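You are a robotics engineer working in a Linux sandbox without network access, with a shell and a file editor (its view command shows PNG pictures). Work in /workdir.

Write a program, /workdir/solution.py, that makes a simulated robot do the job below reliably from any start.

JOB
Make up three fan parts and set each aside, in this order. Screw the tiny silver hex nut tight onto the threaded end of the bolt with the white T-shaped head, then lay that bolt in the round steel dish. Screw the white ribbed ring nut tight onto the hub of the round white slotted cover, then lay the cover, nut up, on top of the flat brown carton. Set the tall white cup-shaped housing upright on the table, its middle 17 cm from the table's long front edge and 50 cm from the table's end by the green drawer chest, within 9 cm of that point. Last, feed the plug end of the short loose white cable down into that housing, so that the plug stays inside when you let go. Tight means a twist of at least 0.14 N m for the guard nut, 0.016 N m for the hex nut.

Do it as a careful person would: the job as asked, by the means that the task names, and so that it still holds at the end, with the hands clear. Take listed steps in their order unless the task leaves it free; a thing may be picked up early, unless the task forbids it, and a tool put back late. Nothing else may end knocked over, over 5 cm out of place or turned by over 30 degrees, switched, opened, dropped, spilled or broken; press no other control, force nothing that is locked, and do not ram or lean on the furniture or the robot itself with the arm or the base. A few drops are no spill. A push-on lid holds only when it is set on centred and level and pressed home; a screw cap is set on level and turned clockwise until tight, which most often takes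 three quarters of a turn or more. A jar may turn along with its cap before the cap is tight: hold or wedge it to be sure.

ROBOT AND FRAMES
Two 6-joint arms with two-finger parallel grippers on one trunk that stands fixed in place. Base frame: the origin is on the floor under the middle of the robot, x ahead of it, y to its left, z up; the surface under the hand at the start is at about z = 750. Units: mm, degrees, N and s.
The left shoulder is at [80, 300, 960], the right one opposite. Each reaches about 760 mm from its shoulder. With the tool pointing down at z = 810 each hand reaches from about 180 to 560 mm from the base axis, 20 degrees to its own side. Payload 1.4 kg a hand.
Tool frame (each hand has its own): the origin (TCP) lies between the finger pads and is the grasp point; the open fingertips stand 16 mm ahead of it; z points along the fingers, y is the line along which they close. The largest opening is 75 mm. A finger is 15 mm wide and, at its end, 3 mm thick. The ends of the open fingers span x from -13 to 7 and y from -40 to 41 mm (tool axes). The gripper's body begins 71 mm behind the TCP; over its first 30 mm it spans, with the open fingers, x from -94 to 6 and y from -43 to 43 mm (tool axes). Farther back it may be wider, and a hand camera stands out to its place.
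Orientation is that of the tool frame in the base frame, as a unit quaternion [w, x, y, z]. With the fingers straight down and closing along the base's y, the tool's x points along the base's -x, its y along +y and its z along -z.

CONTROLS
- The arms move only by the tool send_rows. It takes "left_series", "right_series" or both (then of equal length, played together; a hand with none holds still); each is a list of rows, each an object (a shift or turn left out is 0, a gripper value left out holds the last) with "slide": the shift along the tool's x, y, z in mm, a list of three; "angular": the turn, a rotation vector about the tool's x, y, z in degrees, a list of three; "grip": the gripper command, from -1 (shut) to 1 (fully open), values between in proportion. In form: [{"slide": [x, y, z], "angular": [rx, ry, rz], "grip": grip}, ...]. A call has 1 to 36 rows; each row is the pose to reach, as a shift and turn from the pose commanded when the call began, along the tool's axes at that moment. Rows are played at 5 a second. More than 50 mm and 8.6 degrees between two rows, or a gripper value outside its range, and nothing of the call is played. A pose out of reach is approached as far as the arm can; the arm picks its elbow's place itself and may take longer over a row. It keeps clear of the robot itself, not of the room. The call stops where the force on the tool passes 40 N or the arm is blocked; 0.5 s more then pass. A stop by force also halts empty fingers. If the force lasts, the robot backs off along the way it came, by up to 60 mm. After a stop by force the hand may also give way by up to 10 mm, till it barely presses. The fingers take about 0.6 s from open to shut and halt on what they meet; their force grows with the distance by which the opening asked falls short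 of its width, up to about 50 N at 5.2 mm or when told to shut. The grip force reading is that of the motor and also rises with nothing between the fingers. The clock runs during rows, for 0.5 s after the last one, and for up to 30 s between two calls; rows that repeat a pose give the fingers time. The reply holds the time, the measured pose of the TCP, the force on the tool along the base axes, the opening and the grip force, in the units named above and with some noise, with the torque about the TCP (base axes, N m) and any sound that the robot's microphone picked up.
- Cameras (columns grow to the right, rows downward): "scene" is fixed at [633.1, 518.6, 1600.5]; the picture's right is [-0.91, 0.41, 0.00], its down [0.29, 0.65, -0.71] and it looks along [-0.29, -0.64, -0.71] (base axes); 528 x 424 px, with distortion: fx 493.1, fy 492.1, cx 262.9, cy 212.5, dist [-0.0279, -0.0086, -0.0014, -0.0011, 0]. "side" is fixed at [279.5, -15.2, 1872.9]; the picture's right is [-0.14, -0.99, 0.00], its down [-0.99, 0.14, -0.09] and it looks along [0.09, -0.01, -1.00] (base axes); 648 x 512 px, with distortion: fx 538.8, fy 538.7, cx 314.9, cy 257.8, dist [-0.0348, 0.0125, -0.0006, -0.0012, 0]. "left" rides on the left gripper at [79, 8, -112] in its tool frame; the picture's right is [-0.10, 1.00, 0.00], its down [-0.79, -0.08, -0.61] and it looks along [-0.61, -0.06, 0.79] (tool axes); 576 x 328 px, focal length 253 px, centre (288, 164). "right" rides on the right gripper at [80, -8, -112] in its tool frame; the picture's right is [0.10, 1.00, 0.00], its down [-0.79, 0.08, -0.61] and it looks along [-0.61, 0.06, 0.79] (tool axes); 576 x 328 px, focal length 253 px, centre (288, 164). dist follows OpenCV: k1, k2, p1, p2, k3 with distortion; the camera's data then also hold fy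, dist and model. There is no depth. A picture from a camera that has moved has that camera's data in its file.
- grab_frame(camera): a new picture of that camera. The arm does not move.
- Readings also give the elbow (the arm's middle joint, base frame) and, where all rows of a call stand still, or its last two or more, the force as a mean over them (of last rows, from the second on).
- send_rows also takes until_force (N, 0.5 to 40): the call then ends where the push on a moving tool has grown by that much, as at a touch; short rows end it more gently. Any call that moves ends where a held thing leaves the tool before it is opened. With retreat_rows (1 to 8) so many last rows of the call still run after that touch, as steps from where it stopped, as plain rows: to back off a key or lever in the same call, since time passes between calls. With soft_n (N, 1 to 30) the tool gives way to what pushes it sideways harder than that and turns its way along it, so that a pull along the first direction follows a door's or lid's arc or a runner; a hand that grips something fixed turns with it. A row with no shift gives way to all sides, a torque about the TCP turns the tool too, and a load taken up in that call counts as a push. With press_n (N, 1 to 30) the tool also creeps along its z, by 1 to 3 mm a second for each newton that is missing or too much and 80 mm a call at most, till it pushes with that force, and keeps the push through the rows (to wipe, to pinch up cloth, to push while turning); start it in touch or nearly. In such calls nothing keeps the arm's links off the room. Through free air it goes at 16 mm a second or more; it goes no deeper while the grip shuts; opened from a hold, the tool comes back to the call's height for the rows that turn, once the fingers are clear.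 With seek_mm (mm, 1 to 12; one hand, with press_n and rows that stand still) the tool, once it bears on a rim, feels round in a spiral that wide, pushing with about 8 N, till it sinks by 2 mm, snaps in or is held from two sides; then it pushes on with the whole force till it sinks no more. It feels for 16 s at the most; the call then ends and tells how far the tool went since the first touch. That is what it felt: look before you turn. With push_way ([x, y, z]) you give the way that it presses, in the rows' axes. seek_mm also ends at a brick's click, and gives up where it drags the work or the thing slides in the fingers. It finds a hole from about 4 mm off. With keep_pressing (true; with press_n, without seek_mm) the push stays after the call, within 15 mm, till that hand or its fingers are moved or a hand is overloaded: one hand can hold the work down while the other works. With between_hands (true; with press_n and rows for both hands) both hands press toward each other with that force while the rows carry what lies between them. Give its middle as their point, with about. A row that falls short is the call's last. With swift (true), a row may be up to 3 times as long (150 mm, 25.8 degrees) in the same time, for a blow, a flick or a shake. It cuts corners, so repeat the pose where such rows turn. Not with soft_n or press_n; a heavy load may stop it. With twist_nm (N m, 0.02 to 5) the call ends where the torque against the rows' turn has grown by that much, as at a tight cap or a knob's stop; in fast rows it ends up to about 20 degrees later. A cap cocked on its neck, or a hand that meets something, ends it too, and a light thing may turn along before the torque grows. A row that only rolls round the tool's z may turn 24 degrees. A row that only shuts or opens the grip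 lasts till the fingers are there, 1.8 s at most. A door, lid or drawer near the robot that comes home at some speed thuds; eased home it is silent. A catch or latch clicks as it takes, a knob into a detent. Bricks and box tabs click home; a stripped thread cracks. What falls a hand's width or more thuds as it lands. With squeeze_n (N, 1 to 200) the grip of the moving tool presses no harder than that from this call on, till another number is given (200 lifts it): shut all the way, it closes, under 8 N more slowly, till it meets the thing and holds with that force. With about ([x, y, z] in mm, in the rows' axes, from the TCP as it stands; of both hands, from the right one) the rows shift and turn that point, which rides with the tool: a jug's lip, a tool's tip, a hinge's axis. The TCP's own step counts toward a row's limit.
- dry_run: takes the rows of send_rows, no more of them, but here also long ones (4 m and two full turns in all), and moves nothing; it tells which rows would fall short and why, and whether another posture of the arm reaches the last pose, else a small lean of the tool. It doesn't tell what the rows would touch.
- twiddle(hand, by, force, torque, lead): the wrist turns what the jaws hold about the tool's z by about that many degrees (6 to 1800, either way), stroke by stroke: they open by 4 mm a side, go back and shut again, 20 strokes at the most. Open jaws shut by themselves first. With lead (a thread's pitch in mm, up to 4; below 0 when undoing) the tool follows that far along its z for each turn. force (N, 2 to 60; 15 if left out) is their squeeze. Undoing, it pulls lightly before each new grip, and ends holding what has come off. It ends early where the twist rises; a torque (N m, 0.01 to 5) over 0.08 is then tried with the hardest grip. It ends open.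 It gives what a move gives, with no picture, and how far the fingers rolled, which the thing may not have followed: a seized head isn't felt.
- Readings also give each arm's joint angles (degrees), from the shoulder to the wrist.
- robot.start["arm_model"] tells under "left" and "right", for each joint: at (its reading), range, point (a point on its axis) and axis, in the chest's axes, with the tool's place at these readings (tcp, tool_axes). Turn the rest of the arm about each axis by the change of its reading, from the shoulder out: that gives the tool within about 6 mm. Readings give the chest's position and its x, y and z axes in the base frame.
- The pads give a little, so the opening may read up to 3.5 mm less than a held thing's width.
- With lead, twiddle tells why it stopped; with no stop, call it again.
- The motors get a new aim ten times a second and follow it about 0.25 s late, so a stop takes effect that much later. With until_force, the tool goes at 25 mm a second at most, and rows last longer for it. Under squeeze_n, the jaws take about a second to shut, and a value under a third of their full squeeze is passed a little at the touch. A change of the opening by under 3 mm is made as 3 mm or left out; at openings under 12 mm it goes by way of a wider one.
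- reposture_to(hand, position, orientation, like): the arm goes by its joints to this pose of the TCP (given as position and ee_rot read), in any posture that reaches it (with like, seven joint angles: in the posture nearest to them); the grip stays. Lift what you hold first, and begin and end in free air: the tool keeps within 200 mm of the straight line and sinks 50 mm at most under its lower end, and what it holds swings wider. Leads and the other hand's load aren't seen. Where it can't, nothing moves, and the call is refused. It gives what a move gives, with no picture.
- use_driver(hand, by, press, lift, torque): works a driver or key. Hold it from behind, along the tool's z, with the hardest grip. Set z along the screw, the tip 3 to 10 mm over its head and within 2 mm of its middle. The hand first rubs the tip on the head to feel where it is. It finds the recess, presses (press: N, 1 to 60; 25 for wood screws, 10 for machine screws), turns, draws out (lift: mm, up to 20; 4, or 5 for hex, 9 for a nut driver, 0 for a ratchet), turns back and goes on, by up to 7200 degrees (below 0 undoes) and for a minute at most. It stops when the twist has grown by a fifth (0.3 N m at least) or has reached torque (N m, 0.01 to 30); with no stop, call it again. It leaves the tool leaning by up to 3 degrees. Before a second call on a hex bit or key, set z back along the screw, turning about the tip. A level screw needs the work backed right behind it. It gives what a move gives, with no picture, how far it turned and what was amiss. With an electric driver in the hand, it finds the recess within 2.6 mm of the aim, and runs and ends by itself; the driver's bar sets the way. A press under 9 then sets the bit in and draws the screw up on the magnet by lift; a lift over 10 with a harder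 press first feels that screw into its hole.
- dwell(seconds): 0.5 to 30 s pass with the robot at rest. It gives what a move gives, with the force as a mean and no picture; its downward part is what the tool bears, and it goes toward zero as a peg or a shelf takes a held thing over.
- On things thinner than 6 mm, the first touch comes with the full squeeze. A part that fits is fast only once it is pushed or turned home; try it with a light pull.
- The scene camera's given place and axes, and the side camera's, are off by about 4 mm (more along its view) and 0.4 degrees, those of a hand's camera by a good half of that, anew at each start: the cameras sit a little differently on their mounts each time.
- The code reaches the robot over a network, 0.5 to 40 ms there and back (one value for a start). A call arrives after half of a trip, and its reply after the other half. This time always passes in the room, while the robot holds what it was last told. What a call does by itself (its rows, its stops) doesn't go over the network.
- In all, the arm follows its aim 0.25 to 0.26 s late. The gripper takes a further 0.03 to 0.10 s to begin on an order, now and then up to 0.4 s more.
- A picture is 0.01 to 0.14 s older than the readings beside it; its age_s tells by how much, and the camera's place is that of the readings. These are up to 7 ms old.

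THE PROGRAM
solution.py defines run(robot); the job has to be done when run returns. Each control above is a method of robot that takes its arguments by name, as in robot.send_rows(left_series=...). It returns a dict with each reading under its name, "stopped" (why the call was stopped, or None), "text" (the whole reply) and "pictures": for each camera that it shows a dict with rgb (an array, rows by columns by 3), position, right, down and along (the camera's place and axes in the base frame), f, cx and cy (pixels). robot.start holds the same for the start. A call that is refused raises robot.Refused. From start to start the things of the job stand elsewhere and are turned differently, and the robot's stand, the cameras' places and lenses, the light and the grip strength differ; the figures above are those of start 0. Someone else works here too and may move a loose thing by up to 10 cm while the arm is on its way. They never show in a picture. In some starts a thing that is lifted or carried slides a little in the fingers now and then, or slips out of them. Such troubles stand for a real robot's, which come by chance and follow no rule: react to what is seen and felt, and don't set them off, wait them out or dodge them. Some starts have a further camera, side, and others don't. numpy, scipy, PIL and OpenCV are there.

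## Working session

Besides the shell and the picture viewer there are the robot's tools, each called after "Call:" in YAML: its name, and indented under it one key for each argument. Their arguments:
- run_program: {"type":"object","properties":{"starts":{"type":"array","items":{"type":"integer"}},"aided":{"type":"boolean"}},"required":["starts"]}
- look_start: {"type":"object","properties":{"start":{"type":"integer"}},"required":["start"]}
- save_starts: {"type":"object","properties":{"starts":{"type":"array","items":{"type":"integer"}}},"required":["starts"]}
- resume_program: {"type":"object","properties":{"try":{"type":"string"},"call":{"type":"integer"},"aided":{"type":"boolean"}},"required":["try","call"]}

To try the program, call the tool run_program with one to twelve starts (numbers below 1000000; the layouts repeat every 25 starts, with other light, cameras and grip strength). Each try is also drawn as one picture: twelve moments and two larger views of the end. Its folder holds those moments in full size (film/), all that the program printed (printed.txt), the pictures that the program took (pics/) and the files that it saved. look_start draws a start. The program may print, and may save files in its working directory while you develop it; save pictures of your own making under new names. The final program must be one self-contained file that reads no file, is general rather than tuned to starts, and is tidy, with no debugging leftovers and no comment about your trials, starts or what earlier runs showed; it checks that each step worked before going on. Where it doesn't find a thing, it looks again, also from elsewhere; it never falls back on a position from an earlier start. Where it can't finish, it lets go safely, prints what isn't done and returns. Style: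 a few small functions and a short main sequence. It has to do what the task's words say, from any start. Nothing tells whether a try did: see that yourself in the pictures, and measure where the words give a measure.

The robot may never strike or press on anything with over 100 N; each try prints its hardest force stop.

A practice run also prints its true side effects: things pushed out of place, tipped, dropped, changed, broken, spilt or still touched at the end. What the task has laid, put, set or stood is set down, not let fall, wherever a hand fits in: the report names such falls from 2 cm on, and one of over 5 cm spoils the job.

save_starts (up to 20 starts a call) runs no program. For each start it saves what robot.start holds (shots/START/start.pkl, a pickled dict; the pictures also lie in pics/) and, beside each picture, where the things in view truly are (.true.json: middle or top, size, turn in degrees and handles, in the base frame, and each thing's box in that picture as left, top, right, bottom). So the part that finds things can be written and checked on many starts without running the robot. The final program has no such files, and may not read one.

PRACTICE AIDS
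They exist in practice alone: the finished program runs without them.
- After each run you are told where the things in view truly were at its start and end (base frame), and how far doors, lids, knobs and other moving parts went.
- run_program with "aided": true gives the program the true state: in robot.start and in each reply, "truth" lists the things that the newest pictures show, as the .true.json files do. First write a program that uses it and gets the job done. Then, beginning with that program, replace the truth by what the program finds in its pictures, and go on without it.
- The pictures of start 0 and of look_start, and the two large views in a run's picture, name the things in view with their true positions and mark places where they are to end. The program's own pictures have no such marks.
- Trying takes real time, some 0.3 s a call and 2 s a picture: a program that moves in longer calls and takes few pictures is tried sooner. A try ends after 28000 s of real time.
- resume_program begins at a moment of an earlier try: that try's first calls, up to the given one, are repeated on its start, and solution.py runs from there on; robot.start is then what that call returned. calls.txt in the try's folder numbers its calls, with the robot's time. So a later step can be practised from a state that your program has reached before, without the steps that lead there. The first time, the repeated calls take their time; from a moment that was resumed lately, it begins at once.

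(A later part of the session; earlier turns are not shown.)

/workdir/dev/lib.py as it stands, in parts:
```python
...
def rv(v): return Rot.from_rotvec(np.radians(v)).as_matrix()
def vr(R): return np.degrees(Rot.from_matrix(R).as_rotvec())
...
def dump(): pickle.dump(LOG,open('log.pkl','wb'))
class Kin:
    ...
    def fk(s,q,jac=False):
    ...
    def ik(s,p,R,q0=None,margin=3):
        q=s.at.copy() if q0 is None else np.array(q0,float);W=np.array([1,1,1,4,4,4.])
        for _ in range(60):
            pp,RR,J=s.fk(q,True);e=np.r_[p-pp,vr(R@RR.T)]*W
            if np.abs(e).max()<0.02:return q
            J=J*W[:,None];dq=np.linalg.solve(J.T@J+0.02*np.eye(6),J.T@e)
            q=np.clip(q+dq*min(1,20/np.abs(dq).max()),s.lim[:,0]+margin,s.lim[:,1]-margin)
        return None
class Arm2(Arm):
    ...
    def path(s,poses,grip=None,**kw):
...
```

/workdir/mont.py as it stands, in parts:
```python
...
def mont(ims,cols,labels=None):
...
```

Call:
run_program:
  starts: [0,2,5]
  aided: true

```text
start 0: the program ran to its end; ended at 153 s after 92 calls; force stops 0; side effects: none; picture: runs/004_start0/film.png
truly, at the start (base frame, mm): wing bolt middle [310.0, 41.0, 755.0], turned 0.0 degrees; steel screw dish top [570.0, 0.0, 751.0], turned -90.0 degrees; front cover middle [343.0, -184.0, 765.0], turned -136.0 degrees; flat carton middle [350.0, 190.0, 775.0], turned 0.0 degrees; motor cowl middle [546.0, -222.0, 831.0], turned -150.0 degrees; table's front leaf top [310.0, -30.0, 750.0], turned -90.0 degrees; cable plug middle [387.0, -392.0, 753.0], turned 80.0 degrees; white cable middle [393.0, -294.0, 752.0]; insulating tape middle [490.0, 310.0, 759.0], turned -90.0 degrees; pliers middle [301.0, 362.0, 758.0], turned 0.0 degrees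; paint brush middle [560.0, 405.0, 757.0], turned 7.0 degrees; crank wheel middle [309.0, -532.0, 785.0], turned to 0.0 degrees (shut 0.0, open 360.0); hex nut middle [310.0, -70.0, 753.0], turned -90.0 degrees; guard nut middle [390.0, -50.0, 757.0], turned -90.0 degrees; fan motor middle [313.0, -573.0, 789.0], turned -90.0 degrees; swing knob middle [617.0, -489.0, 758.0], turned -113.0 degrees
truly, at the end (base frame, mm): wing bolt middle [310.0, 41.0, 755.0], turned 0.0 degrees; steel screw dish top [570.0, 0.0, 751.0], turned -90.0 degrees; front cover middle [343.0, -184.0, 765.0], turned -136.0 degrees; flat carton middle [350.0, 190.0, 775.0], turned 0.0 degrees; motor cowl middle [546.0, -222.0, 831.0], turned -150.0 degrees; table's front leaf top [310.0, -30.0, 750.0], turned -90.0 degrees; cable plug middle [387.0, -392.0, 753.0], turned 80.0 degrees; pliers middle [301.0, 362.0, 758.0], turned 0.0 degrees; white cable middle [393.0, -294.0, 752.0]; crank wheel middle [309.0, -532.0, 785.0], turned to 0.0 degrees (shut 0.0, open 360.0); insulating tape middle [490.0, 310.0, 759.0], turned -90.0 degrees; fan motor middle [313.0, -573.0, 789.0], turned -90.0 degrees; hex nut middle [310.0, -70.0, 753.0], turned -90.0 degrees; white motor lead middle [280.0, -604.0, 762.0]; yellow motor lead middle [278.0, -603.0, 758.0]; blue motor lead middle [280.0, -609.0, 754.0]
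truly, parts that move: crank wheel turns from 0 (shut) to 360 (open) degrees: 0 at the start, 0 to 0 on the way, 0 at the end
 [-0.19 -1.07  0.57] [  3.3  18.8 115.6  57.9  60.4  27.3] [-0.8  0.4  0.7]
right 22 65.6 [-2.27  0.09  0.76] [ 0.4   0.19 -0.06] [ 51.2  34.1  73.2  80.1 101.8  90.5] [-1.1 -1.6 -0.3]
left 1 72.5 [-0.08  1.12 -4.3 ] [0.54 0.32 0.43] [ 33.9   9.7 113.5  38.1  78.9 -48.6] [ 3.  -2.   0.7]
left 2 73.8 [-0.77  0.24 -1.94] [0.1  0.64 0.21] [ 44.4  -0.4 123.3  35.7  86.  -52.9] [ 3.  -2.5  0.1]
left 3 76.7 [0.77 2.76 2.15] [-0.32 -0.42  0.  ] [48.7 36.2 77.3 66.6 84.3 24.5] [-3.8  4.9 -1.4]
left 4 79.5 [-0.79 -0.26  2.61] [-0.07 -0.8  -0.77] [37.7 45.2 65.9 67.8 73.5 81.5] [-4.7  2.4 -0.5]
left 5 80.9 [-0.48 -0.26 -5.14] [ 0.27  0.67 -0.21] [48.5 29.1 79.8 57.  88.8 90.1] [ 6.2 -7.8  1.8]
left 6 86.3 [-0.06 -0.95  2.19] [ 0.26 -0.49 -0.14] [ 28.1  46.8  62.6  80.3  66.8 -93.1] [-10.6   3.9  -0.4]
left 7 92.3 [-0.52  1.63 -5.34] [ 0.47  0.8  -0.03] [ 51.9  37.7  77.6  66.2 105.1 112.8] [ 2.1 -4.  -0.5]
left 8 96.8 [-0.19 -0.57  3.55] [-0.18 -0.67  0.27] [ 43.4  43.3  65.2  73.   86.  -29.1] [-4.6  3.6 -0.9]
left 9 101.2 [-0.32  0.26 -6.08] [ 0.42  0.14 -0.43] [31.2 42.  73.7 69.4 54.3 86.7] [ 0.9 -1.8 -1.2]
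left 10 104.3 [-2.01  1.53 -5.74] [0.74 1.24 0.55] [44.9 40.2 72.9 65.3 89.6 24.5] [ 2.3 -2.5 -0.4]
left 11 106.2 [ 0.11  1.01 -5.61] [ 0.62  0.42 -0.25] [38.6 34.3 68.6 79.  86.2 58.8] [ 6.6 -5.9  1.2]
left 12 110.8 [-0.56  1.48 -3.39] [0.4  0.74 0.27] [ 59.9  11.9 128.7   2.   98.7 -48.7] [ 1.5 -3.3 -1.4]
left 13 116.7 [-1.01  0.05  1.01] [ 0.05 -0.87 -0.69] [ 33.1  34.8  85.3  55.6  73.4 102.8] [-4.4  2.6 -0.2]
left 14 121.9 [-1.83  0.18 -2.43] [0.37 0.56 0.09] [ 30.6  10.5 119.2  34.7  74.3 -56. ] [ 3.8 -1.8  0.9]
left 15 123.6 [-1.97  0.98  0.48] [ 0.13 -0.59 -0.01] [ 23.5  22.4 102.   44.1  64.8 -99.7] [-5.3  1.2  0.1]
left 16 129.8 [-0.91  2.23  1.04] [-0.44  0.09 -0.4 ] [ 40.5  27.   83.4  61.3  83.2 108.4] [-3.3  4.3 -1.2]
left 17 135.8 [-0.07  1.31  4.73] [-0.54 -0.12  0.46] [ 49.6  34.1  84.2  46.   86.4 -75.5] [-0.9  2.3  2. ]
left 18 137.3 [-1.38 -3.03 -2.4 ] [0.24 0.72 0.16] [ 47.9   4.8 133.   11.7  93.7 -79.5] [ 1.5 -3.6  0.3]
left 19 139.8 [0.4  0.71 1.76] [-0.06 -0.78 -0.3 ] [ 32.6  32.8  87.7  56.7  61.  -54.2] [-4.2  2.2  0.5]
left 20 143.2 [-1.15  1.99 -6.  ] [0.54 0.95 0.04] [47.  32.8 84.  59.3 96.9 45.9] [ 2.  -0.5 -1.4]
left 21 147.1 [-0.9   0.5   2.38] [ 0.31 -0.61 -0.13] [ 37.4  38.3  73.9  57.8  65.2 -72.4] [-1.4 -0.7  0.2]
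left 22 149.7 [-1.28 -0.75  2.94] [-0.75  0.2  -0.16] [ 68.5  45.5  72.2  64.  122.4 -28.4] [ 0.7 -0.8  0.3]

start 2: the program ran to its end; ended at 138 s after 92 calls; force stops 0; side effects: none; picture: runs/004_start2/film.png
truly, at the start (base frame, mm): wing bolt middle [360.0, 41.0, 755.0], turned 0.0 degrees; steel screw dish top [620.0, 0.0, 751.0], turned -90.0 degrees; front cover middle [346.0, -174.0, 765.0], turned -155.0 degrees; flat carton middle [400.0, 190.0, 775.0], turned 0.0 degrees; motor cowl middle [596.0, -222.0, 831.0], turned -150.0 degrees; table's front leaf top [360.0, -30.0, 750.0], turned -90.0 degrees; cable plug middle [455.0, -260.0, 753.0], turned 102.0 degrees; white cable middle [387.0, -238.0, 754.0]; pliers middle [351.0, 362.0, 758.0], turned 0.0 degrees; insulating tape middle [540.0, 310.0, 759.0], turned -90.0 degrees; crank wheel middle [359.0, -532.0, 785.0], turned to 0.0 degrees (shut 0.0, open 360.0); hex nut middle [360.0, -70.0, 753.0], turned -90.0 degrees; paint brush middle [610.0, 405.0, 757.0], turned 7.0 degrees; guard nut middle [440.0, -50.0, 757.0], turned -90.0 degrees; fan motor middle [363.0, -573.0, 789.0], turned -90.0 degrees; black wire middle [658.0, -554.0, 753.0]
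truly, at the end (base frame, mm): wing bolt middle [360.0, 41.0, 755.0], turned 0.0 degrees; steel screw dish top [620.0, 0.0, 751.0], turned -90.0 degrees; front cover middle [346.0, -174.0, 765.0], turned -155.0 degrees; flat carton middle [400.0, 190.0, 775.0], turned 0.0 degrees; motor cowl middle [599.0, -226.0, 831.0], turned -149.0 degrees; table's front leaf top [360.0, -30.0, 750.0], turned -90.0 degrees; cable plug middle [455.0, -260.0, 753.0], turned 102.0 degrees; pliers middle [351.0, 362.0, 758.0], turned 0.0 degrees; white cable middle [387.0, -238.0, 754.0]; crank wheel middle [359.0, -532.0, 785.0], turned to 0.0 degrees (shut 0.0, open 360.0); insulating tape middle [540.0, 310.0, 759.0], turned -90.0 degrees; fan motor middle [363.0, -573.0, 789.0], turned -90.0 degrees; hex nut middle [360.0, -70.0, 753.0], turned -90.0 degrees; white motor lead middle [330.0, -604.0, 762.0]; yellow motor lead middle [328.0, -603.0, 758.0]; red motor lead middle [338.0, -606.0, 758.0]
truly, parts that move: crank wheel turns from 0 (shut) to 360 (open) degrees: 0 at the start, 0 to 0 on the way, 0 at the end; motor shaft turns from 0 (shut) to 360 (open) degrees: -0.1 at the start, -0.1 to -0.1 on the way, -0.1 at the end
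ght 21 65.9 [-2.31 -1.06  4.06] [ 0.69 -0.24  0.24] [34.4 36.1 67.  79.  89.2 -0.3] [-5.7 -3.7 -1.6]
right 22 69.5 [ 0.08 -0.21 -1.43] [-0.6  -0.    0.02] [ 35.6 -10.9 141.2  16.5  89.8  98.1] [4.1 2.8 0.8]
left 1 77.1 [0.08 0.07 2.17] [-0.52 -0.14  0.31] [ 39.6  47.7  55.4  71.5  89.4 -57.9] [-0.5  0.4  0.8]
left 2 78.3 [ 1.94 -1.05 -1.82] [ 0.29 -0.06 -0.14] [ 41.6  30.6  79.6  57.4  83.4 -56.2] [ 4.  -2.9 -1.2]
left 3 83.3 [ 0.86  0.65 -3.63] [ 0.67  0.53 -0.37] [ 44.4  10.7 129.5   5.1  83.2 101.4] [ 2.4 -2.6 -0.5]
left 4 88.1 [-1.17 -0.09  0.2 ] [ 0.19 -0.18 -0.  ] [ 29.7  17.9 102.2  41.6  77.4 -53. ] [-4.1  1.3 -1.3]
left 5 89.5 [-0.07 -0.26 -1.74] [0.1  0.64 0.21] [ 38.    7.9 114.4  36.9  83.7 -58.8] [ 3.6 -1.7  0.5]
left 6 92.5 [2.58 1.96 2.95] [-0.06 -0.25 -0.13] [44.  46.3 60.2 74.5 84.4 19.7] [-4.9  5.1 -1.9]
left 7 94.9 [-0.91 -1.25 -1.16] [ 0.13  0.41 -0.5 ] [ 41.3  10.4 112.8  36.5  90.7  71.5] [ 2.1 -3.4  0.8]
left 8 96.8 [-0.19 -0.66  1.11] [ 0.76  0.08 -0.32] [34.3 62.4 34.6 84.1 73.6 78.3] [ 7.4 -3.9  1.9]
left 9 98.5 [-0.88  1.14 -9.64] [ 0.77  0.99 -0.14] [43.7 38.1 66.5 61.9 87.8 85.5] [-3.5  3.5 -2.2]
left 10 100.1 [ 0.95 -0.51 -3.83] [ 0.11  0.77 -0.11] [ 48.9  22.5 108.1  27.  106.7  99.8] [ 2.8 -3.   0.2]
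left 11 101.6 [-1.62  0.63  2.46] [ 0.2  -0.42 -0.62] [ 47.4  44.1  65.   70.  105.8 107.4] [-3.9  4.5  0.1]
left 12 104.2 [ 0.13 -0.78 -3.14] [ 0.41  0.38 -0.04] [36.2 26.8 83.6 66.3 83.  37.8] [ 3.2 -3.1  1.4]
left 13 106.2 [ 0.18 -0.72  5.67] [-0.56  0.05 -0.3 ] [53.7 31.5 87.  45.1 91.1 96.1] [0.1 2.6 1.2]
left 14 108.2 [-0.01 -0.63  3.23] [ 0.34 -0.54 -0.13] [28.2 54.4 49.2 82.6 54.8 83.5] [-6.5  2.2 -0.9]
left 15 111.4 [-0.4   0.53 -5.04] [0.29 0.62 0.19] [40.7 50.2 55.1 72.4 89.4 20. ] [ 0.   1.9 -1. ]
left 16 113.2 [ 1.72  0.94 -5.98] [ 0.85  0.17 -0.12] [44.8 41.1 66.5 62.7 75.1 56.8] [ 4.6 -2.1  1.4]
left 17 117.6 [-0.35 -0.23 -3.39] [0.25 0.76 0.23] [ 52.9  17.4 121.7   2.9  94.3 -54.2] [ 3.  -2.6 -0.8]
left 18 122.0 [-1.21  0.27  0.52] [-0.01 -0.39 -0.34] [40.7 23.5 91.5 44.2 78.6 62.4] [-4.4  1.5 -1.4]
left 19 124.4 [-1.21 -0.05  2.01] [ 0.25 -0.73 -0.62] [29.7 45.3 67.4 64.1 73.2 99.5] [-5.5  3.  -0.6]
left 20 129.1 [ 0.2  -0.24  2.36] [-0.54  0.24  0.22] [ 61.3  46.7  51.3  72.  104.9  -2.4] [-1.6  5.8 -1.6]
left 21 131.3 [-0.51  0.59 -4.45] [ 0.69  0.4  -0.47] [49.4 39.3 77.3 62.8 95.4 35.1] [ 2.7 -4.2 -0.6]
left 22 134.3 [ 0.57 -1.12 -3.13] [0.86 0.59 0.19] [ 26.7  20.4 106.5  39.   73.7 -60. ] [ 3.6 -2.4 -0.4]

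start 5: the program ran to its end; ended at 136 s after 92 calls; force stops 0; side effects: none; picture: runs/004_start5/film.png
truly, at the start (base frame, mm): wing bolt middle [360.0, 91.0, 755.0], turned 0.0 degrees; steel screw dish top [620.0, 50.0, 751.0], turned -90.0 degrees; front cover middle [401.0, -139.0, 765.0], turned -110.0 degrees; flat carton middle [400.0, 240.0, 775.0], turned 0.0 degrees; motor cowl middle [596.0, -172.0, 831.0], turned -150.0 degrees; table's front leaf top [360.0, 20.0, 750.0], turned -90.0 degrees; cable plug middle [279.0, -165.0, 753.0], turned 116.0 degrees; pliers middle [351.0, 412.0, 758.0], turned 0.0 degrees; insulating tape middle [540.0, 360.0, 759.0], turned -90.0 degrees; crank wheel middle [359.0, -482.0, 785.0], turned to 0.0 degrees (shut 0.0, open 360.0); fan motor middle [363.0, -523.0, 789.0], turned -90.0 degrees; paint brush middle [610.0, 455.0, 757.0], turned 7.0 degrees; white cable middle [226.0, -84.0, 743.0]; swing knob middle [667.0, -439.0, 758.0], turned -113.0 degrees; guard nut middle [440.0, 0.0, 757.0], turned -90.0 degrees; motor shaft middle [400.0, -634.0, 789.0], turned to -0.1 degrees (shut 0.0, open 360.0)
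truly, at the end (base frame, mm): wing bolt middle [360.0, 91.0, 755.0], turned 0.0 degrees; steel screw dish top [620.0, 50.0, 751.0], turned -90.0 degrees; front cover middle [401.0, -139.0, 765.0], turned -110.0 degrees; flat carton middle [400.0, 240.0, 775.0], turned 0.0 degrees; motor cowl middle [596.0, -172.0, 831.0], turned -150.0 degrees; table's front leaf top [360.0, 20.0, 750.0], turned -90.0 degrees; cable plug middle [279.0, -165.0, 753.0], turned 116.0 degrees; pliers middle [351.0, 412.0, 758.0], turned 0.0 degrees; crank wheel middle [359.0, -482.0, 785.0], turned to 0.0 degrees (shut 0.0, open 360.0); fan motor middle [363.0, -523.0, 789.0], turned -90.0 degrees; white motor lead middle [330.0, -554.0, 762.0]; yellow motor lead middle [328.0, -553.0, 758.0]; red motor lead middle [338.0, -556.0, 758.0]; blue motor lead middle [330.0, -559.0, 754.0]; insulating tape middle [540.0, 360.0, 759.0], turned -90.0 degrees; white cable middle [226.0, -84.0, 743.0]
truly, parts that move: crank wheel turns from 0 (shut) to 360 (open) degrees: 0 at the start, 0 to 0 on the way, 0 at the end; motor shaft turns from 0 (shut) to 360 (open) degrees: -0.1 at the start, -0.1 to -0.1 on the way, -0.1 at the end
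61.4 [-1.77  0.07 -3.64] [-0.74  0.21 -0.1 ] [ 48.7  30.5  91.1  43.7  94.5 -74.2] [ 2.1  2.  -0.3]
right 22 66.6 [ 1.86  1.93 -3.07] [-0.51 -0.2   0.34] [ 11.1  29.2 101.   58.4  59.1  36.4] [ 3.6  0.6 -0.7]
left 1 73.2 [ 0.54  2.65 -2.82] [0.73 0.71 0.45] [ 35.8  23.7  89.9  55.5  82.2 -61.4] [ 3.8 -2.   0.7]
left 2 78.3 [ 0.66  0.45 -2.33] [0.87 0.4  0.09] [ 37.3   3.9 136.7   5.5  79.6  95.7] [ 2.3 -1.4 -0.2]
left 3 83.0 [-2.59 -0.38  0.1 ] [-0.15 -0.37  0.01] [ 22.5  13.3 108.   41.7  75.1 -60. ] [-4.1  0.7 -0.7]
left 4 84.3 [ 0.33  2.34 -1.64] [-0.08  0.69  0.44] [ 29.8   2.  120.6  37.6  80.7 -66.3] [ 3.1 -0.8  0.4]
left 5 87.3 [-0.23  0.97  2.94] [-0.4  -0.17 -0.14] [39.4 37.  76.  68.3 84.2 15.1] [-4.5  3.4 -0.5]
left 6 89.8 [-0.81 -1.15 -2.15] [ 0.11  0.5  -0.63] [ 34.1   4.1 120.2  35.5  88.1  64.6] [ 2.9 -2.6  0.4]
left 7 91.8 [-1.72 -0.69  4.95] [-0.42  0.13 -0.48] [50.9 43.1 54.  70.7 97.5 92. ] [-4.7  6.3 -2.3]
left 8 93.4 [ 0.62 -0.88  2.5 ] [ 0.07 -0.77  0.35] [29.2 50.5 56.5 74.4 73.7 73.7] [-10.8   4.6  -1.3]
left 9 94.8 [-0.87  0.23 -4.34] [ 0.23  0.79 -0.12] [38.8 29.6 79.  57.9 86.4 80.8] [0.6 0.3 0.7]
left 10 96.4 [-0.95 -0.11 -4.13] [0.48 0.74 0.09] [ 43.7  15.2 118.4  22.9 105.   94.9] [ 4.  -2.7 -1.2]
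left 11 97.9 [-2.42 -1.07  2.86] [-0.61  0.05 -0.62] [ 42.7  34.8  80.5  62.4 104.8 102.7] [-5.   2.6 -0.7]
left 12 100.5 [ 2.03 -1.58 -3.64] [0.3  0.16 0.09] [29.8 21.1 91.8 64.3 82.5 31.5] [ 3.5 -1.5 -0.1]
left 13 102.5 [ 0.08 -1.82  8.37] [-0.46  0.12 -0.09] [49.4 23.3 98.7 41.7 90.  92.2] [-0.1  0.8  2.3]
left 14 106.5 [ 0.01 -1.07  4.45] [-0.03 -0.65  0.01] [ 34.6  46.1  60.3  76.   86.3 -38.2] [-3.7  2.  -0.6]
left 15 110.9 [-2.01 -0.23  2.33] [ 0.04 -0.68 -0.85] [22.7 48.8 60.  81.6 55.6 76. ] [-7.1  1.  -1.3]
left 16 114.0 [ 0.59  1.03 -4.74] [0.32 0.85 0.55] [35.7 41.7 69.9 66.3 89.2 15.2] [ 8.9 -6.2  0.1]
left 17 116.0 [-1.79  0.91 -6.31] [ 0.67  0.65 -0.82] [29.4 38.4 62.3 82.3 86.4 49. ] [ 0.7  0.4 -2. ]
left 18 117.5 [ 1.11  1.64 -2.08] [ 0.94  0.41 -0.16] [40.  32.9 79.1 59.9 74.2 51.9] [ 4.8 -3.2  0.6]
left 19 121.8 [-0.85  0.57 -3.29] [0.32 0.67 0.27] [ 47.3   9.8 131.5   0.3  90.9 -58.6] [ 2.4 -1.7 -0.8]
left 20 126.2 [-1.41  0.17  0.62] [ 0.14 -0.59 -0.29] [ 34.8  17.1 100.1  43.1  76.8  56.8] [-2.8  1.  -0.1]
left 21 128.6 [-1.02 -0.54  3.69] [ 0.34 -0.67 -0.64] [24.2 40.3 75.6 62.8 73.1 93.6] [-3.9  1.4  0. ]
left 22 133.2 [-0.4   1.16 -6.44] [0.54 0.78 0.61] [ 58.2  35.   73.   62.5 104.6  -5.2] [ 2.7 -4.4  1.1]
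```

```bash
ls /workdir/runs
```

```text
003_start0
004_start0
004_start2
004_start5
```

```bash
cd /workdir/dev && cat > an1.py <<'E'
from lib import *
import sys;sys.path.append('..');from mont import mont
def views(run):
    L=pickle.load(open(f'../runs/{run}/log.pkl','rb'));V=[]
    for d in L:
        pass
    return L
E
python3 -c "
from lib import *
L=pickle.load(open('../runs/004_start0/log.pkl','rb'))
print(len(L),sum('rgb' in d for d in L));d=[d for d in L if 'rgb' in d][0];print(list(d));print(d['pics'])
import os;print(sorted(os.listdir('../runs/004_start0/pics'))[8:30]);print(open('../runs/004_start0/pics/'+sorted(os.listdir('../runs/004_start0/pics'))[8]).read())
"
```

```text
50 44
['stopped', 'text', 'time', 'left_position', 'left_ee_rot', 'left_ft_force', 'left_moment', 'left_grip_width', 'left_grip_force', 'left_joint angles', 'left_elbow', 'right_position', 'right_ee_rot', 'right_ft_force', 'right_moment', 'right_grip_width', 'right_grip_force', 'right_joint angles', 'right_elbow', "right joints allow a turn about the tool's z of", 'chest position', 'chest axes', 'truth', 'cmd', 'pics', 'q', 'rgb', 'hand', 'pose', 'prev']
{}
['003_right.json', '003_right.png', '006_right.json', '006_right.png', '008_right.json', '008_right.png', '010_right.json', '010_right.png', '012_right.json', '012_right.png', '015_right.json', '015_right.png', '017_right.json', '017_right.png', '020_right.json', '020_right.png', '022_right.json', '022_right.png', '025_right.json', '025_right.png', '027_right.json', '027_right.png']
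{"position": [307.5, -37.0, 1060.8], "right": [0.8589, 0.5036, 0.0925], "down": [0.4298, -0.8072, 0.4047], "along": [0.2785, -0.3079, -0.9097], "f": 253.0, "cx": 288.0, "cy": 164.0, "age_s": 0.122}
```

```bash
cd /workdir/dev && cat > an1.py <<'E'
from lib import *
import sys,glob,json;sys.path.append('..');from mont import mont
def views(run):
    L=[d for d in pickle.load(open(f'../runs/{run}/log.pkl','rb')) if 'rgb' in d]
    J=[json.load(open(f)) for f in sorted(glob.glob(f'../runs/{run}/pics/*.json')) if not f.split('/')[-1].startswith('000') and 'true' not in f]
    for d,j in zip(L,J):
        d['C']=np.array(j['position']);d['Rc']=Rot.from_matrix(np.array([j['right'],j['down'],j['along']]).T).as_matrix()
    return L
Kc=np.array([[253,0,288],[0,253,164],[0,0,1.]])
def ortho(rgb,C,Rc,x0=150,x1=650,y0=-350,y1=250,res=1.0,z=750):
    xs,ys=np.meshgrid(np.arange(x0,x1,res),np.arange(y0,y1,res),indexing='ij')
    P=(np.stack([xs,ys,np.full_like(xs,z)],-1)-C)@Rc
    u=np.where(P[...,2]>1,253*P[...,0]/P[...,2]+288,-9);v=253*P[...,1]/P[...,2]+164
    return cv2.remap(rgb,u.astype('f4'),v.astype('f4'),cv2.INTER_CUBIC),u,v
if __name__=='__main__':
    V=views('004_start0')
    for d in V[:2]+V[-2:]:
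        p,R=d['pose'];print(R.T@(d['C']-p),(R.T@d['Rc']).T.ravel())
    ims=[np.uint8(255*(ortho(d['rgb'],d['C'],d['Rc'])[0][...,::-1]/255.)**0.7) for d in V[:3]+V[22:25]]
    cv2.imwrite('../v/a.png',mont(ims,3))
E
python3 an1.py
```

```text
[  79.93   -6.91 -112.28] [ 0.1   1.   -0.   -0.79  0.08 -0.61 -0.61  0.06  0.79]
[  79.11   -8.43 -112.41] [ 0.1   1.    0.   -0.79  0.08 -0.61 -0.61  0.06  0.79]
[  79.49    8.42 -111.72] [-0.1   1.   -0.   -0.79 -0.08 -0.61 -0.61 -0.06  0.79]
[  79.23    8.54 -111.61] [-0.1   1.   -0.   -0.79 -0.08 -0.61 -0.61 -0.06  0.79]
```

View /workdir/v/a.png

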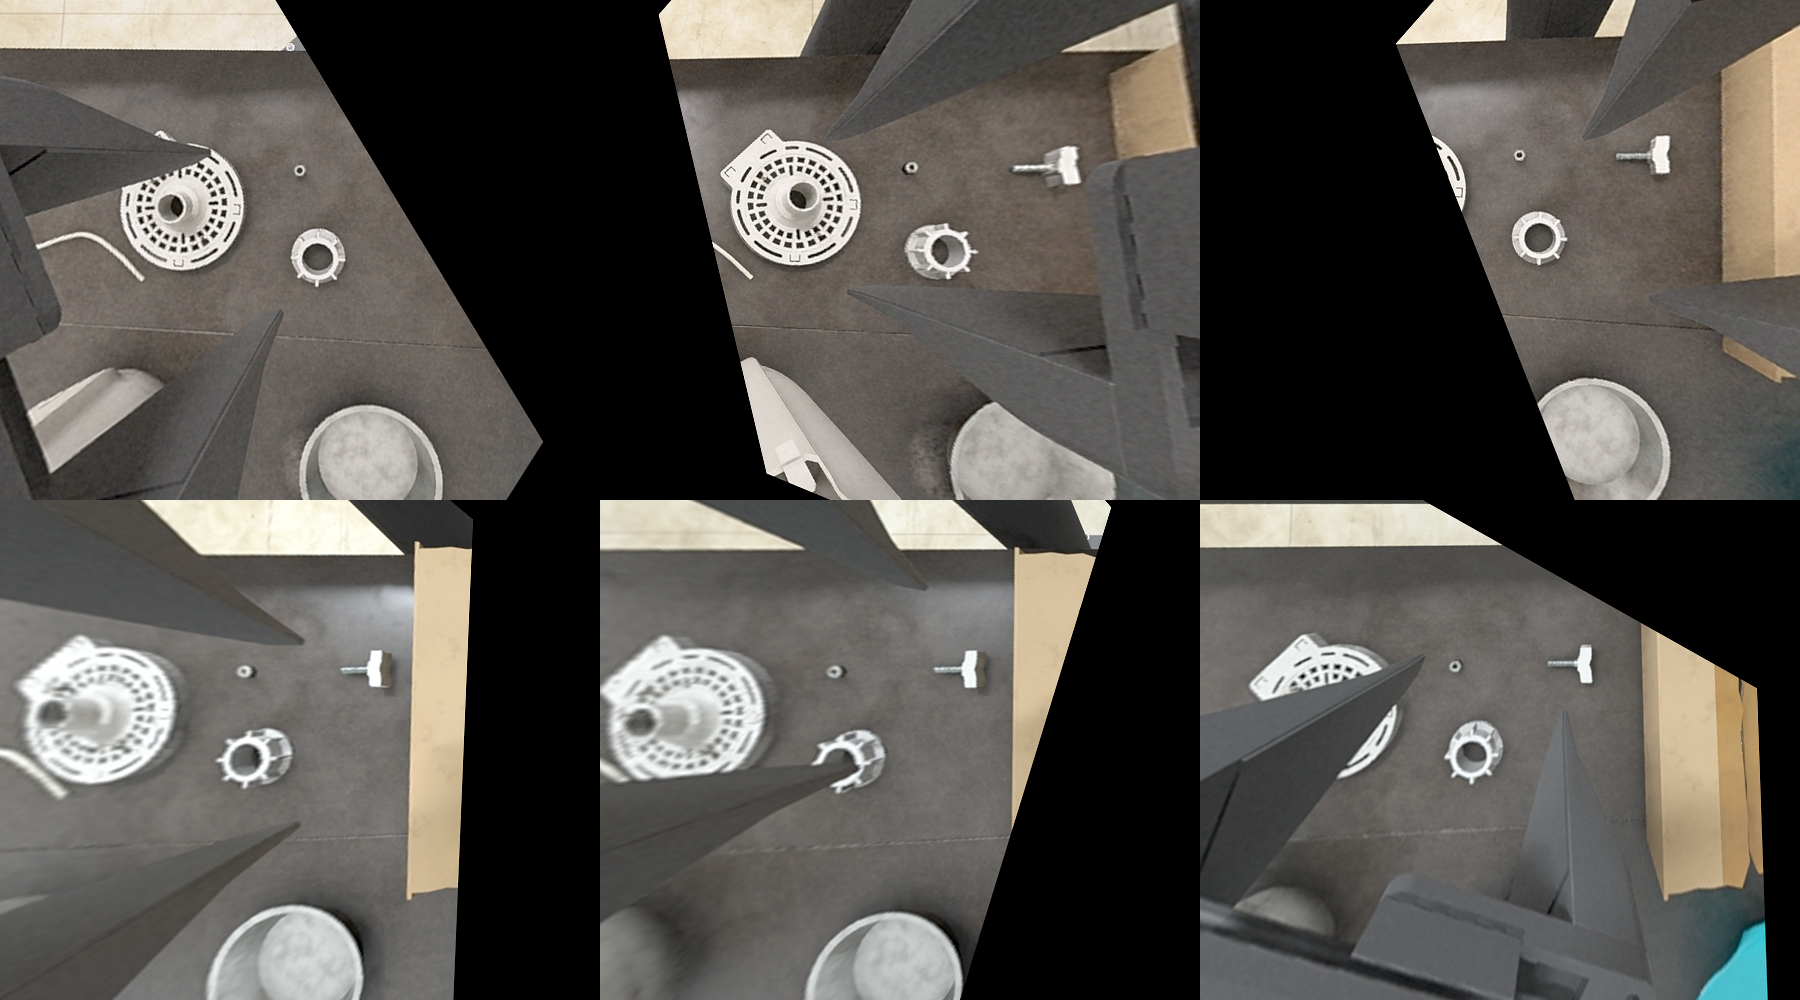

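```bash
cd /workdir/dev && cat > an2.py <<'E'
from an1 import *
from scipy.optimize import least_squares
from scipy.sparse import lil_matrix
GM=np.full((328,576),255,np.uint8)
cv2.fillPoly(GM,[np.array([[222,118],[232,125],[225,245],[335,245],[338,125],[360,118],[500,240],[500,328],[70,328],[70,245],[205,125]])],0)
def prep(d,off,C,Rc):
    b=dict(x0=190+off[0],x1=650+off[0],y0=-400+off[1],y1=110+off[1])
    g=np.log(d['rgb'].astype('f4').mean(2)+10)
    o,u,v=ortho(g,C,Rc,**b)
    m=cv2.remap(GM,u.astype('f4'),v.astype('f4'),cv2.INTER_NEAREST)>0
    m&=np.hypot(np.gradient(u,axis=0),np.gradient(v,axis=0))>0.45
    m&=np.hypot(np.gradient(u,axis=1),np.gradient(v,axis=1))>0.45
    med=np.median(o[m]);bad=cv2.dilate((m&(cv2.GaussianBlur(o,(0,0),1)>med+0.5)).astype('u1'),np.ones((13,13)))>0
    m&=~bad;mf=m.astype('f4')
    bl=lambda s:cv2.GaussianBlur(o*mf,(0,0),s)/(cv2.GaussianBlur(mf,(0,0),s)+1e-4)
    return np.clip((bl(1.3)-bl(6))*mf,-.06,.06),m,u,v
def match(A,B,S,h=22):
    a,ma,ua,va=A;b,mb,ub,vb=B;out=[]
    fa=cv2.blur(ma.astype('f4'),(2*h+1,)*2);fb=cv2.blur(mb.astype('f4'),(2*h+1,)*2)
    for i in range(h+2,a.shape[0]-h-2,30):
        for j in range(h+2,a.shape[1]-h-2,30):
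            if fa[i,j]<.85 or fb[i,j]<.6:continue
            i0,j0=max(0,i-h-S),max(0,j-h-S)
            r=cv2.matchTemplate(b[i0:i+h+S+1,j0:j+h+S+1],a[i-h:i+h+1,j-h:j+h+1],cv2.TM_CCOEFF_NORMED)
            _,mx,_,(x,y)=cv2.minMaxLoc(r)
            if mx<.5 or not(0<x<r.shape[1]-1 and 0<y<r.shape[0]-1):continue
            sx=(r[y,x+1]-r[y,x-1])/(2*(2*mx-r[y,x+1]-r[y,x-1]));sy=(r[y+1,x]-r[y-1,x])/(2*(2*mx-r[y+1,x]-r[y-1,x]))
            c=(j0+h+x+sx,i0+h+y+sy)
            if fb[int(c[1]),int(c[0])]<.75:continue
            out.append([j,i,*c,ua[i,j],va[i,j],cv2.getRectSubPix(ub.astype('f4'),(1,1),c)[0,0],cv2.getRectSubPix(vb.astype('f4'),(1,1),c)[0,0],mx])
    out=np.array(out)
    if len(out)<6:return None
    H,inl=cv2.estimateAffine2D(out[:,:2].astype('f4'),out[:,2:4].astype('f4'),ransacReprojThreshold=3 if S>10 else 1.5)
    if H is None or inl.sum()<6:return None
    return out[inl.ravel()>0,4:8]
def back(C,Rc,uv,z=750):
    r=np.einsum('nij,nj->ni',Rc,np.c_[(uv-[288,164])/253,np.ones(len(uv))]);return (C+r*((z-C[:,2])/r[:,2])[:,None])[:,:2]
def solve(run):
    V=views(run);T={t['name']:np.array(t.get('centre',t.get('top'))) for t in V[0]['truth']}
    off=T["table's front leaf"]-[310,-30,750]
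    C0=np.array([d['C'] for d in V]);R0=np.array([d['Rc'] for d in V]);n=len(V);x=np.zeros(n*6)
    def poses(x):
        x=x.reshape(n,6);return C0+x[:,:3],Rot.from_rotvec(np.radians(x[:,3:])).as_matrix()@R0
    for it,S in enumerate([40,8,4]):
        C,Rc=poses(x);P=[prep(d,off,c,r) for d,c,r in zip(V,C,Rc)];M=[]
        for i in range(n):
            for j in range(i+1,n):
                if it==0 and (j-i)%2==0 :continue
                m=match(P[i],P[j],S)
                if m is not None:M.append(np.c_[np.full(len(m),i),np.full(len(m),j),m])
        M=np.vstack(M);I=M[:,0].astype(int);J=M[:,1].astype(int)
        # anchors
        AN=[]
        if it>0:
          for k,d in enumerate(V):
            o,u,v=ortho(d['rgb'].astype('f4').mean(2),C[k],Rc[k],x0=280+off[0],x1=340+off[0],y0=-100+off[1],y1=-40+off[1],res=.5,z=754)
        def res(x):
            C,Rc=poses(x);a=back(C[I],Rc[I],M[:,2:4]);b=back(C[J],Rc[J],M[:,4:6])
            s=200/(C[I,2]+C[J,2]-1500)*2
            return np.r_[((a-b)*s[:,None]).ravel(),(x.reshape(n,6)*[.02,.02,.02,.05,.05,.05]).ravel()]
        sp=lil_matrix((2*len(M)+6*n,6*n),dtype=int)
        for k in range(6):
            for c in range(2):
                sp[np.arange(len(M))*2+c,I*6+k]=1;sp[np.arange(len(M))*2+c,J*6+k]=1
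        sp[2*len(M)+np.arange(6*n),np.arange(6*n)]=1
        for _ in range(12):
            from scipy.optimize._numdiff import approx_derivative,group_columns
            r0=res(x);Jm=approx_derivative(res,x,method='2-point',abs_step=1e-4,sparsity=sp).tocsr()
            w=1/(1+(r0/(3 if it==0 else .7))**2);w[2*len(M):]=1
            x=x-np.linalg.solve((Jm.T@Jm.multiply(w[:,None])).toarray(),Jm.T@(w*r0))
        print(run,it,len(M),np.median(np.abs(res(x)[:2*len(M)])),np.bincount(np.r_[I,J],minlength=n).min(),flush=True)
    C,Rc=poses(x)
    pickle.dump((V,C,Rc,np.bincount(np.r_[I,J],minlength=n),M,off),open(f'ba_{run}.pkl','wb'))
    return V,C,Rc,off
if __name__=='__main__':
    for run in sys.argv[1:]:solve(run)
E
time python3 an2.py 004_start0 004_start2 004_start5
```

```text
004_start0 0 3585 0.13731169037933663 44
004_start0 1 14289 0.10527671252187332 168
004_start0 2 14194 0.10322146561359159 203
004_start2 0 4095 0.16289123800825045 8
004_start2 1 13333 0.12084361449444526 259
004_start2 2 13514 0.12004123935234264 240
004_start5 0 6380 0.14245579533409186 142
004_start5 1 16937 0.11069970232993066 386
004_start5 2 17069 0.11180737186588746 345
real	1m31.607s
user	1m31.691s
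sys	0m0.603s
```

```bash
cd /workdir/dev && cat > an3.py <<'E'
from an2 import *
def anchor(run):
    V,C,Rc,cnt,M,off=pickle.load(open(f'ba_{run}.pkl','rb'))
    out=[]
    for (x,y,z,r) in [(310,-70,755,3),(390,-50,764,12)]:
        st=[]
        for d,c,R in zip(V,C,Rc):
            o,u,v=ortho(d['rgb'].astype('f4').mean(2),c,R,x0=x-45+off[0],x1=x+45+off[0],y0=y-45+off[1],y1=y+45+off[1],res=.25,z=z)
            m=cv2.remap(GM,u.astype('f4'),v.astype('f4'),cv2.INTER_NEAREST)>0
            st.append(np.where(m,o,np.nan))
        out.append(np.uint8(np.clip(np.nan_to_num(np.nanmedian(st,0)),0,255)))
    return out
if __name__=='__main__':
    ims=sum([anchor(r) for r in ['004_start0','004_start2','004_start5']],[])
    cv2.imwrite('../v/a.png',mont(ims,6))
    pickle.dump(ims,open('anch.pkl','wb'))
E
python3 an3.py 2>/dev/null
```

```text
(no output)
```

View /workdir/v/a.png

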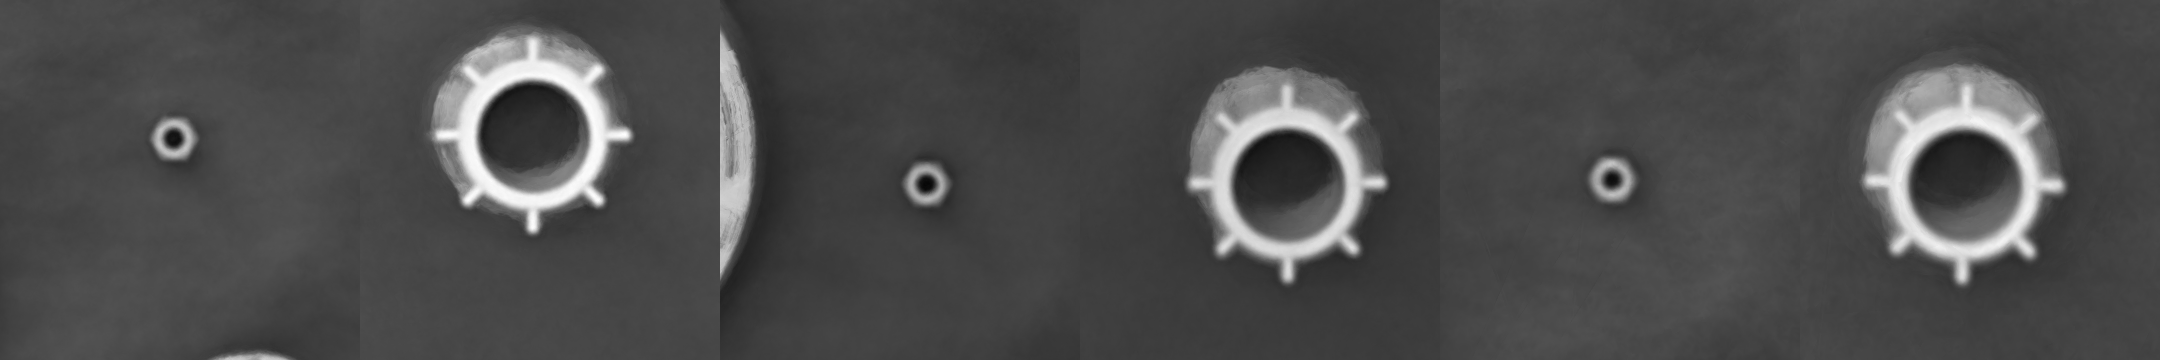

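```bash
cd /workdir/dev && cat > an4.py <<'E'
from an2 import *
ims=pickle.load(open('anch.pkl','rb'))
def cen(im):
    t=(im>150).astype('u1');cs,h=cv2.findContours(t,cv2.RETR_CCOMP,cv2.CHAIN_APPROX_NONE)
    c=max([c for c,hh in zip(cs,h[0]) if hh[3]>=0],key=cv2.contourArea);m=cv2.moments(c);return np.array([m['m01'],m['m10']])/m['m00']*.25-45
DATA=[]
for k,run in enumerate(['004_start0','004_start2','004_start5']):
    V,C,Rc,cnt,M,off=pickle.load(open(f'ba_{run}.pkl','rb'))
    a=cen(ims[2*k]);b=cen(ims[2*k+1])
    st=pickle.load(open(f'../shots/{run.split("start")[1]}/start.pkl','rb'))
    DATA.append((run,V,C,Rc,off,a,b,st))
def fit(D,use,verbose=False):
    run,V,C,Rc,off,a,b,st=D
    Ks={h:Kin(st,h) for h in('left','right')}
    mount={h:(np.mean([d['pose'][1].T@(d['C']-d['pose'][0]) for d in V if d['hand']==h],0),Rot.from_matrix([d['pose'][1].T@d['Rc'] for d in V if d['hand']==h]).mean().as_matrix()) for h in Ks}
    F=[]
    for d in V:
        K=Ks[d['hand']];p,R,J=K.fk(d['q'],True)
        qc=K.ik(d['cmd'][1],d['cmd'][2],d['q'],margin=0)
        qp=np.array(d['prev'][d['hand']+'_joint angles'])[[0,1,3,4,5,6]]
        # gravity lever arms: hand mass at -110 along z, -20 x
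        m=p+R@[-20,0,-120];Jm=J[:3]+np.radians(np.cross(J[3:].T,m-p)).T
        F.append(dict(p=p,R=R,J=J,g=Jm[2]/np.radians(1)/300,dir=np.sign(d['q']-qp),e=qc-d['q'],q=(d['q']-np.mean([v['q'] for v in V if v['hand']==d['hand']],0))/57.3))
    names=[(h,u,i) for h in Ks for u in use for i in range(6)]
    def model(x):
        P={(h,u):x[4+6*i:10+6*i] for i,(h,u) in enumerate([(h,u) for h in Ks for u in use])};r=[]
        G=rv([0,0,x[2]]);s=1+x[3]/100;o=np.array([310,-70,750])+off
        for d,f,c,R in zip(V,F,C,Rc):
            h=d['hand'];z=np.zeros(6);g=lambda u:P.get((h,u),z)
            q=d['q']+g('off')+g('grav')*f['g']+g('back')*f['dir']+g('err')*f['e']+g('gain')*f['q']
            p,Rt=Ks[h].fk(q);Rt=Rt@f['R'].T@d['pose'][1];p=p+d['pose'][0]-f['p']
            p=p+g('world')[:3];Rt=rv(g('world')[3:])@Rt
            bs=np.array([60,300 if h=='left' else -300,900]);Rb=rv(g('base')[3:]);p=bs+Rb@(p-bs)+g('base')[:3];Rt=Rb@Rt
            p=p+Rt@g('tool')[:3];Rt=Rt@rv(g('tool')[3:])
            cm=p+Rt@mount[h][0];Rm=Rt@mount[h][1]
            ct=o+s*G@(c-o)+[x[0],x[1],0];Rtr=G@R
            # compare at tcp
            r.append(np.r_[(ct-Rtr@mount[h][1].T@mount[h][0])-p,vr(Rtr@Rm.T)])
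        an=np.r_[a+x[:2],(s*G@np.r_[b+[80,20],0])[:2]+x[:2]-[80,20]]
        return np.array(r),an,P
    def res(x):
        r,an,P=model(x);return np.r_[(r*[1,1,1,4,4,4]).ravel(),an*10,x[4:]*.02]
    x=least_squares(res,np.zeros(4+len(names)),method='lm').x if use else least_squares(res,np.zeros(4)).x
    r,an,P=model(x)
    print(run,use,'rms',np.sqrt((r**2).mean(0)),'gauge',x[:4])
    if verbose:
        for k,v in P.items():print('   ',k,v)
    return r,F
if __name__=='__main__':
    for D in DATA:
        fit(D,[]);fit(D,['off']);fit(D,['off','tool'],1);fit(D,['off','tool','base']);fit(D,['off','tool','back']);fit(D,['off','tool','grav']);fit(D,['off','tool','gain'])
E
time python3 an4.py
```

```text
004_start0 [] rms [ 4.79 13.05  5.9   3.53  3.31  1.48] gauge [ 9.85  1.8  -0.3   0.48]
004_start0 ['off'] rms [2.17 4.8  2.45 0.31 0.47 0.27] gauge [10.29  1.37  0.41  0.79]
004_start0 ['off', 'tool'] rms [2.49 3.12 2.19 0.28 0.38 0.22] gauge [10.02  1.36  0.36  1.74]
    ('left', 'off') [-1.59  2.05 -2.46  4.67 -0.45  6.3 ]
    ('left', 'tool') [ 1.6   7.01 -4.11  0.38 -0.29  8.58]
    ('right', 'off') [-1.57  3.86 -5.67  7.03  1.37 -0.3 ]
    ('right', 'tool') [ 3.49  0.37  6.43 -0.13  0.21 -3.51]
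004_start0 ['off', 'tool', 'base'] rms [0.53 0.71 0.43 0.18 0.18 0.16] gauge [10.44  1.68 -0.04  1.03]
004_start0 ['off', 'tool', 'back'] rms [1.75 2.3  1.51 0.35 0.35 0.21] gauge [10.11  1.43  0.27  1.68]
004_start0 ['off', 'tool', 'grav'] rms [1.67 2.78 1.3  0.42 0.35 0.22] gauge [10.18  1.35  0.39  1.5 ]
004_start0 ['off', 'tool', 'gain'] rms [1.49 1.68 1.21 0.42 0.3  0.29] gauge [10.28  1.45  0.28  1.35]
004_start2 [] rms [ 7.07 13.89  8.06  2.15  3.16  4.27] gauge [ 4.1  17.19 -2.53 -2.25]
004_start2 ['off'] rms [16.06 13.13  6.63  3.14  3.31  1.71] gauge [  6.02  27.06 -13.99  -8.03]
004_start2 ['off', 'tool'] rms [13.55 13.38  6.15  3.29  3.15  1.67] gauge [  9.75  27.87 -14.49 -16.81]
    ('left', 'off') [ -3.02   0.93   2.44  -4.24  -3.99 -13.26]
    ('left', 'tool') [-20.18   5.44  28.11   0.18  -0.89   1.79]
    ('right', 'off') [  1.16   3.92  -7.61   7.26  -0.   -46.17]
    ('right', 'tool') [-34.23  23.45  56.71  -2.33  -0.34  64.46]
004_start2 ['off', 'tool', 'base'] rms [4.04 4.14 3.22 0.48 0.31 0.18] gauge [  9.37  43.35 -36.6  -10.92]
004_start2 ['off', 'tool', 'back'] rms [13.15 13.33  6.21  3.17  3.27  1.65] gauge [ 10.04  28.04 -14.65 -17.36]
004_start2 ['off', 'tool', 'grav'] rms [13.39 13.35  5.3   2.98  3.45  1.62] gauge [  9.93  28.02 -14.58 -17.07]
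004_start2 ['off', 'tool', 'gain'] rms [10.67 10.72  4.75  3.3   3.41  2.23] gauge [ 11.63  28.84 -15.45 -20.86]
004_start5 [] rms [2.17 6.91 2.78 2.01 1.8  2.77] gauge [-0.45  1.95  0.09 -0.17]
004_start5 ['off'] rms [2.27 1.9  1.06 0.19 0.2  0.16] gauge [ 0.11  1.75  1.87 -0.86]
004_start5 ['off', 'tool'] rms [1.07 1.53 1.11 0.15 0.18 0.15] gauge [ 0.03  1.78  1.85 -0.67]
    ('left', 'off') [-0.57  1.49 -1.58  2.81  1.51 21.75]
    ('left', 'tool') [-0.8  16.47 -1.66 -0.21 -0.12 17.26]
    ('right', 'off') [ 0.41 -0.38  0.73 -0.75  1.13  5.46]
    ('right', 'tool') [-1.55 -4.    2.52  0.12 -0.04 -4.78]
004_start5 ['off', 'tool', 'base'] rms [0.66 0.78 0.44 0.11 0.15 0.15] gauge [ 0.1   2.    1.48 -0.82]
004_start5 ['off', 'tool', 'back'] rms [0.95 0.91 0.95 0.18 0.14 0.11] gauge [ 0.13  1.79  1.83 -0.88]
004_start5 ['off', 'tool', 'grav'] rms [0.82 1.42 0.51 0.19 0.15 0.14] gauge [ 0.08  1.77  1.83 -0.76]
004_start5 ['off', 'tool', 'gain'] rms [0.89 0.98 0.58 0.18 0.15 0.17] gauge [ 0.18  1.77  1.83 -0.96]
real	0m52.023s
user	0m52.129s
sys	0m0.068s
```

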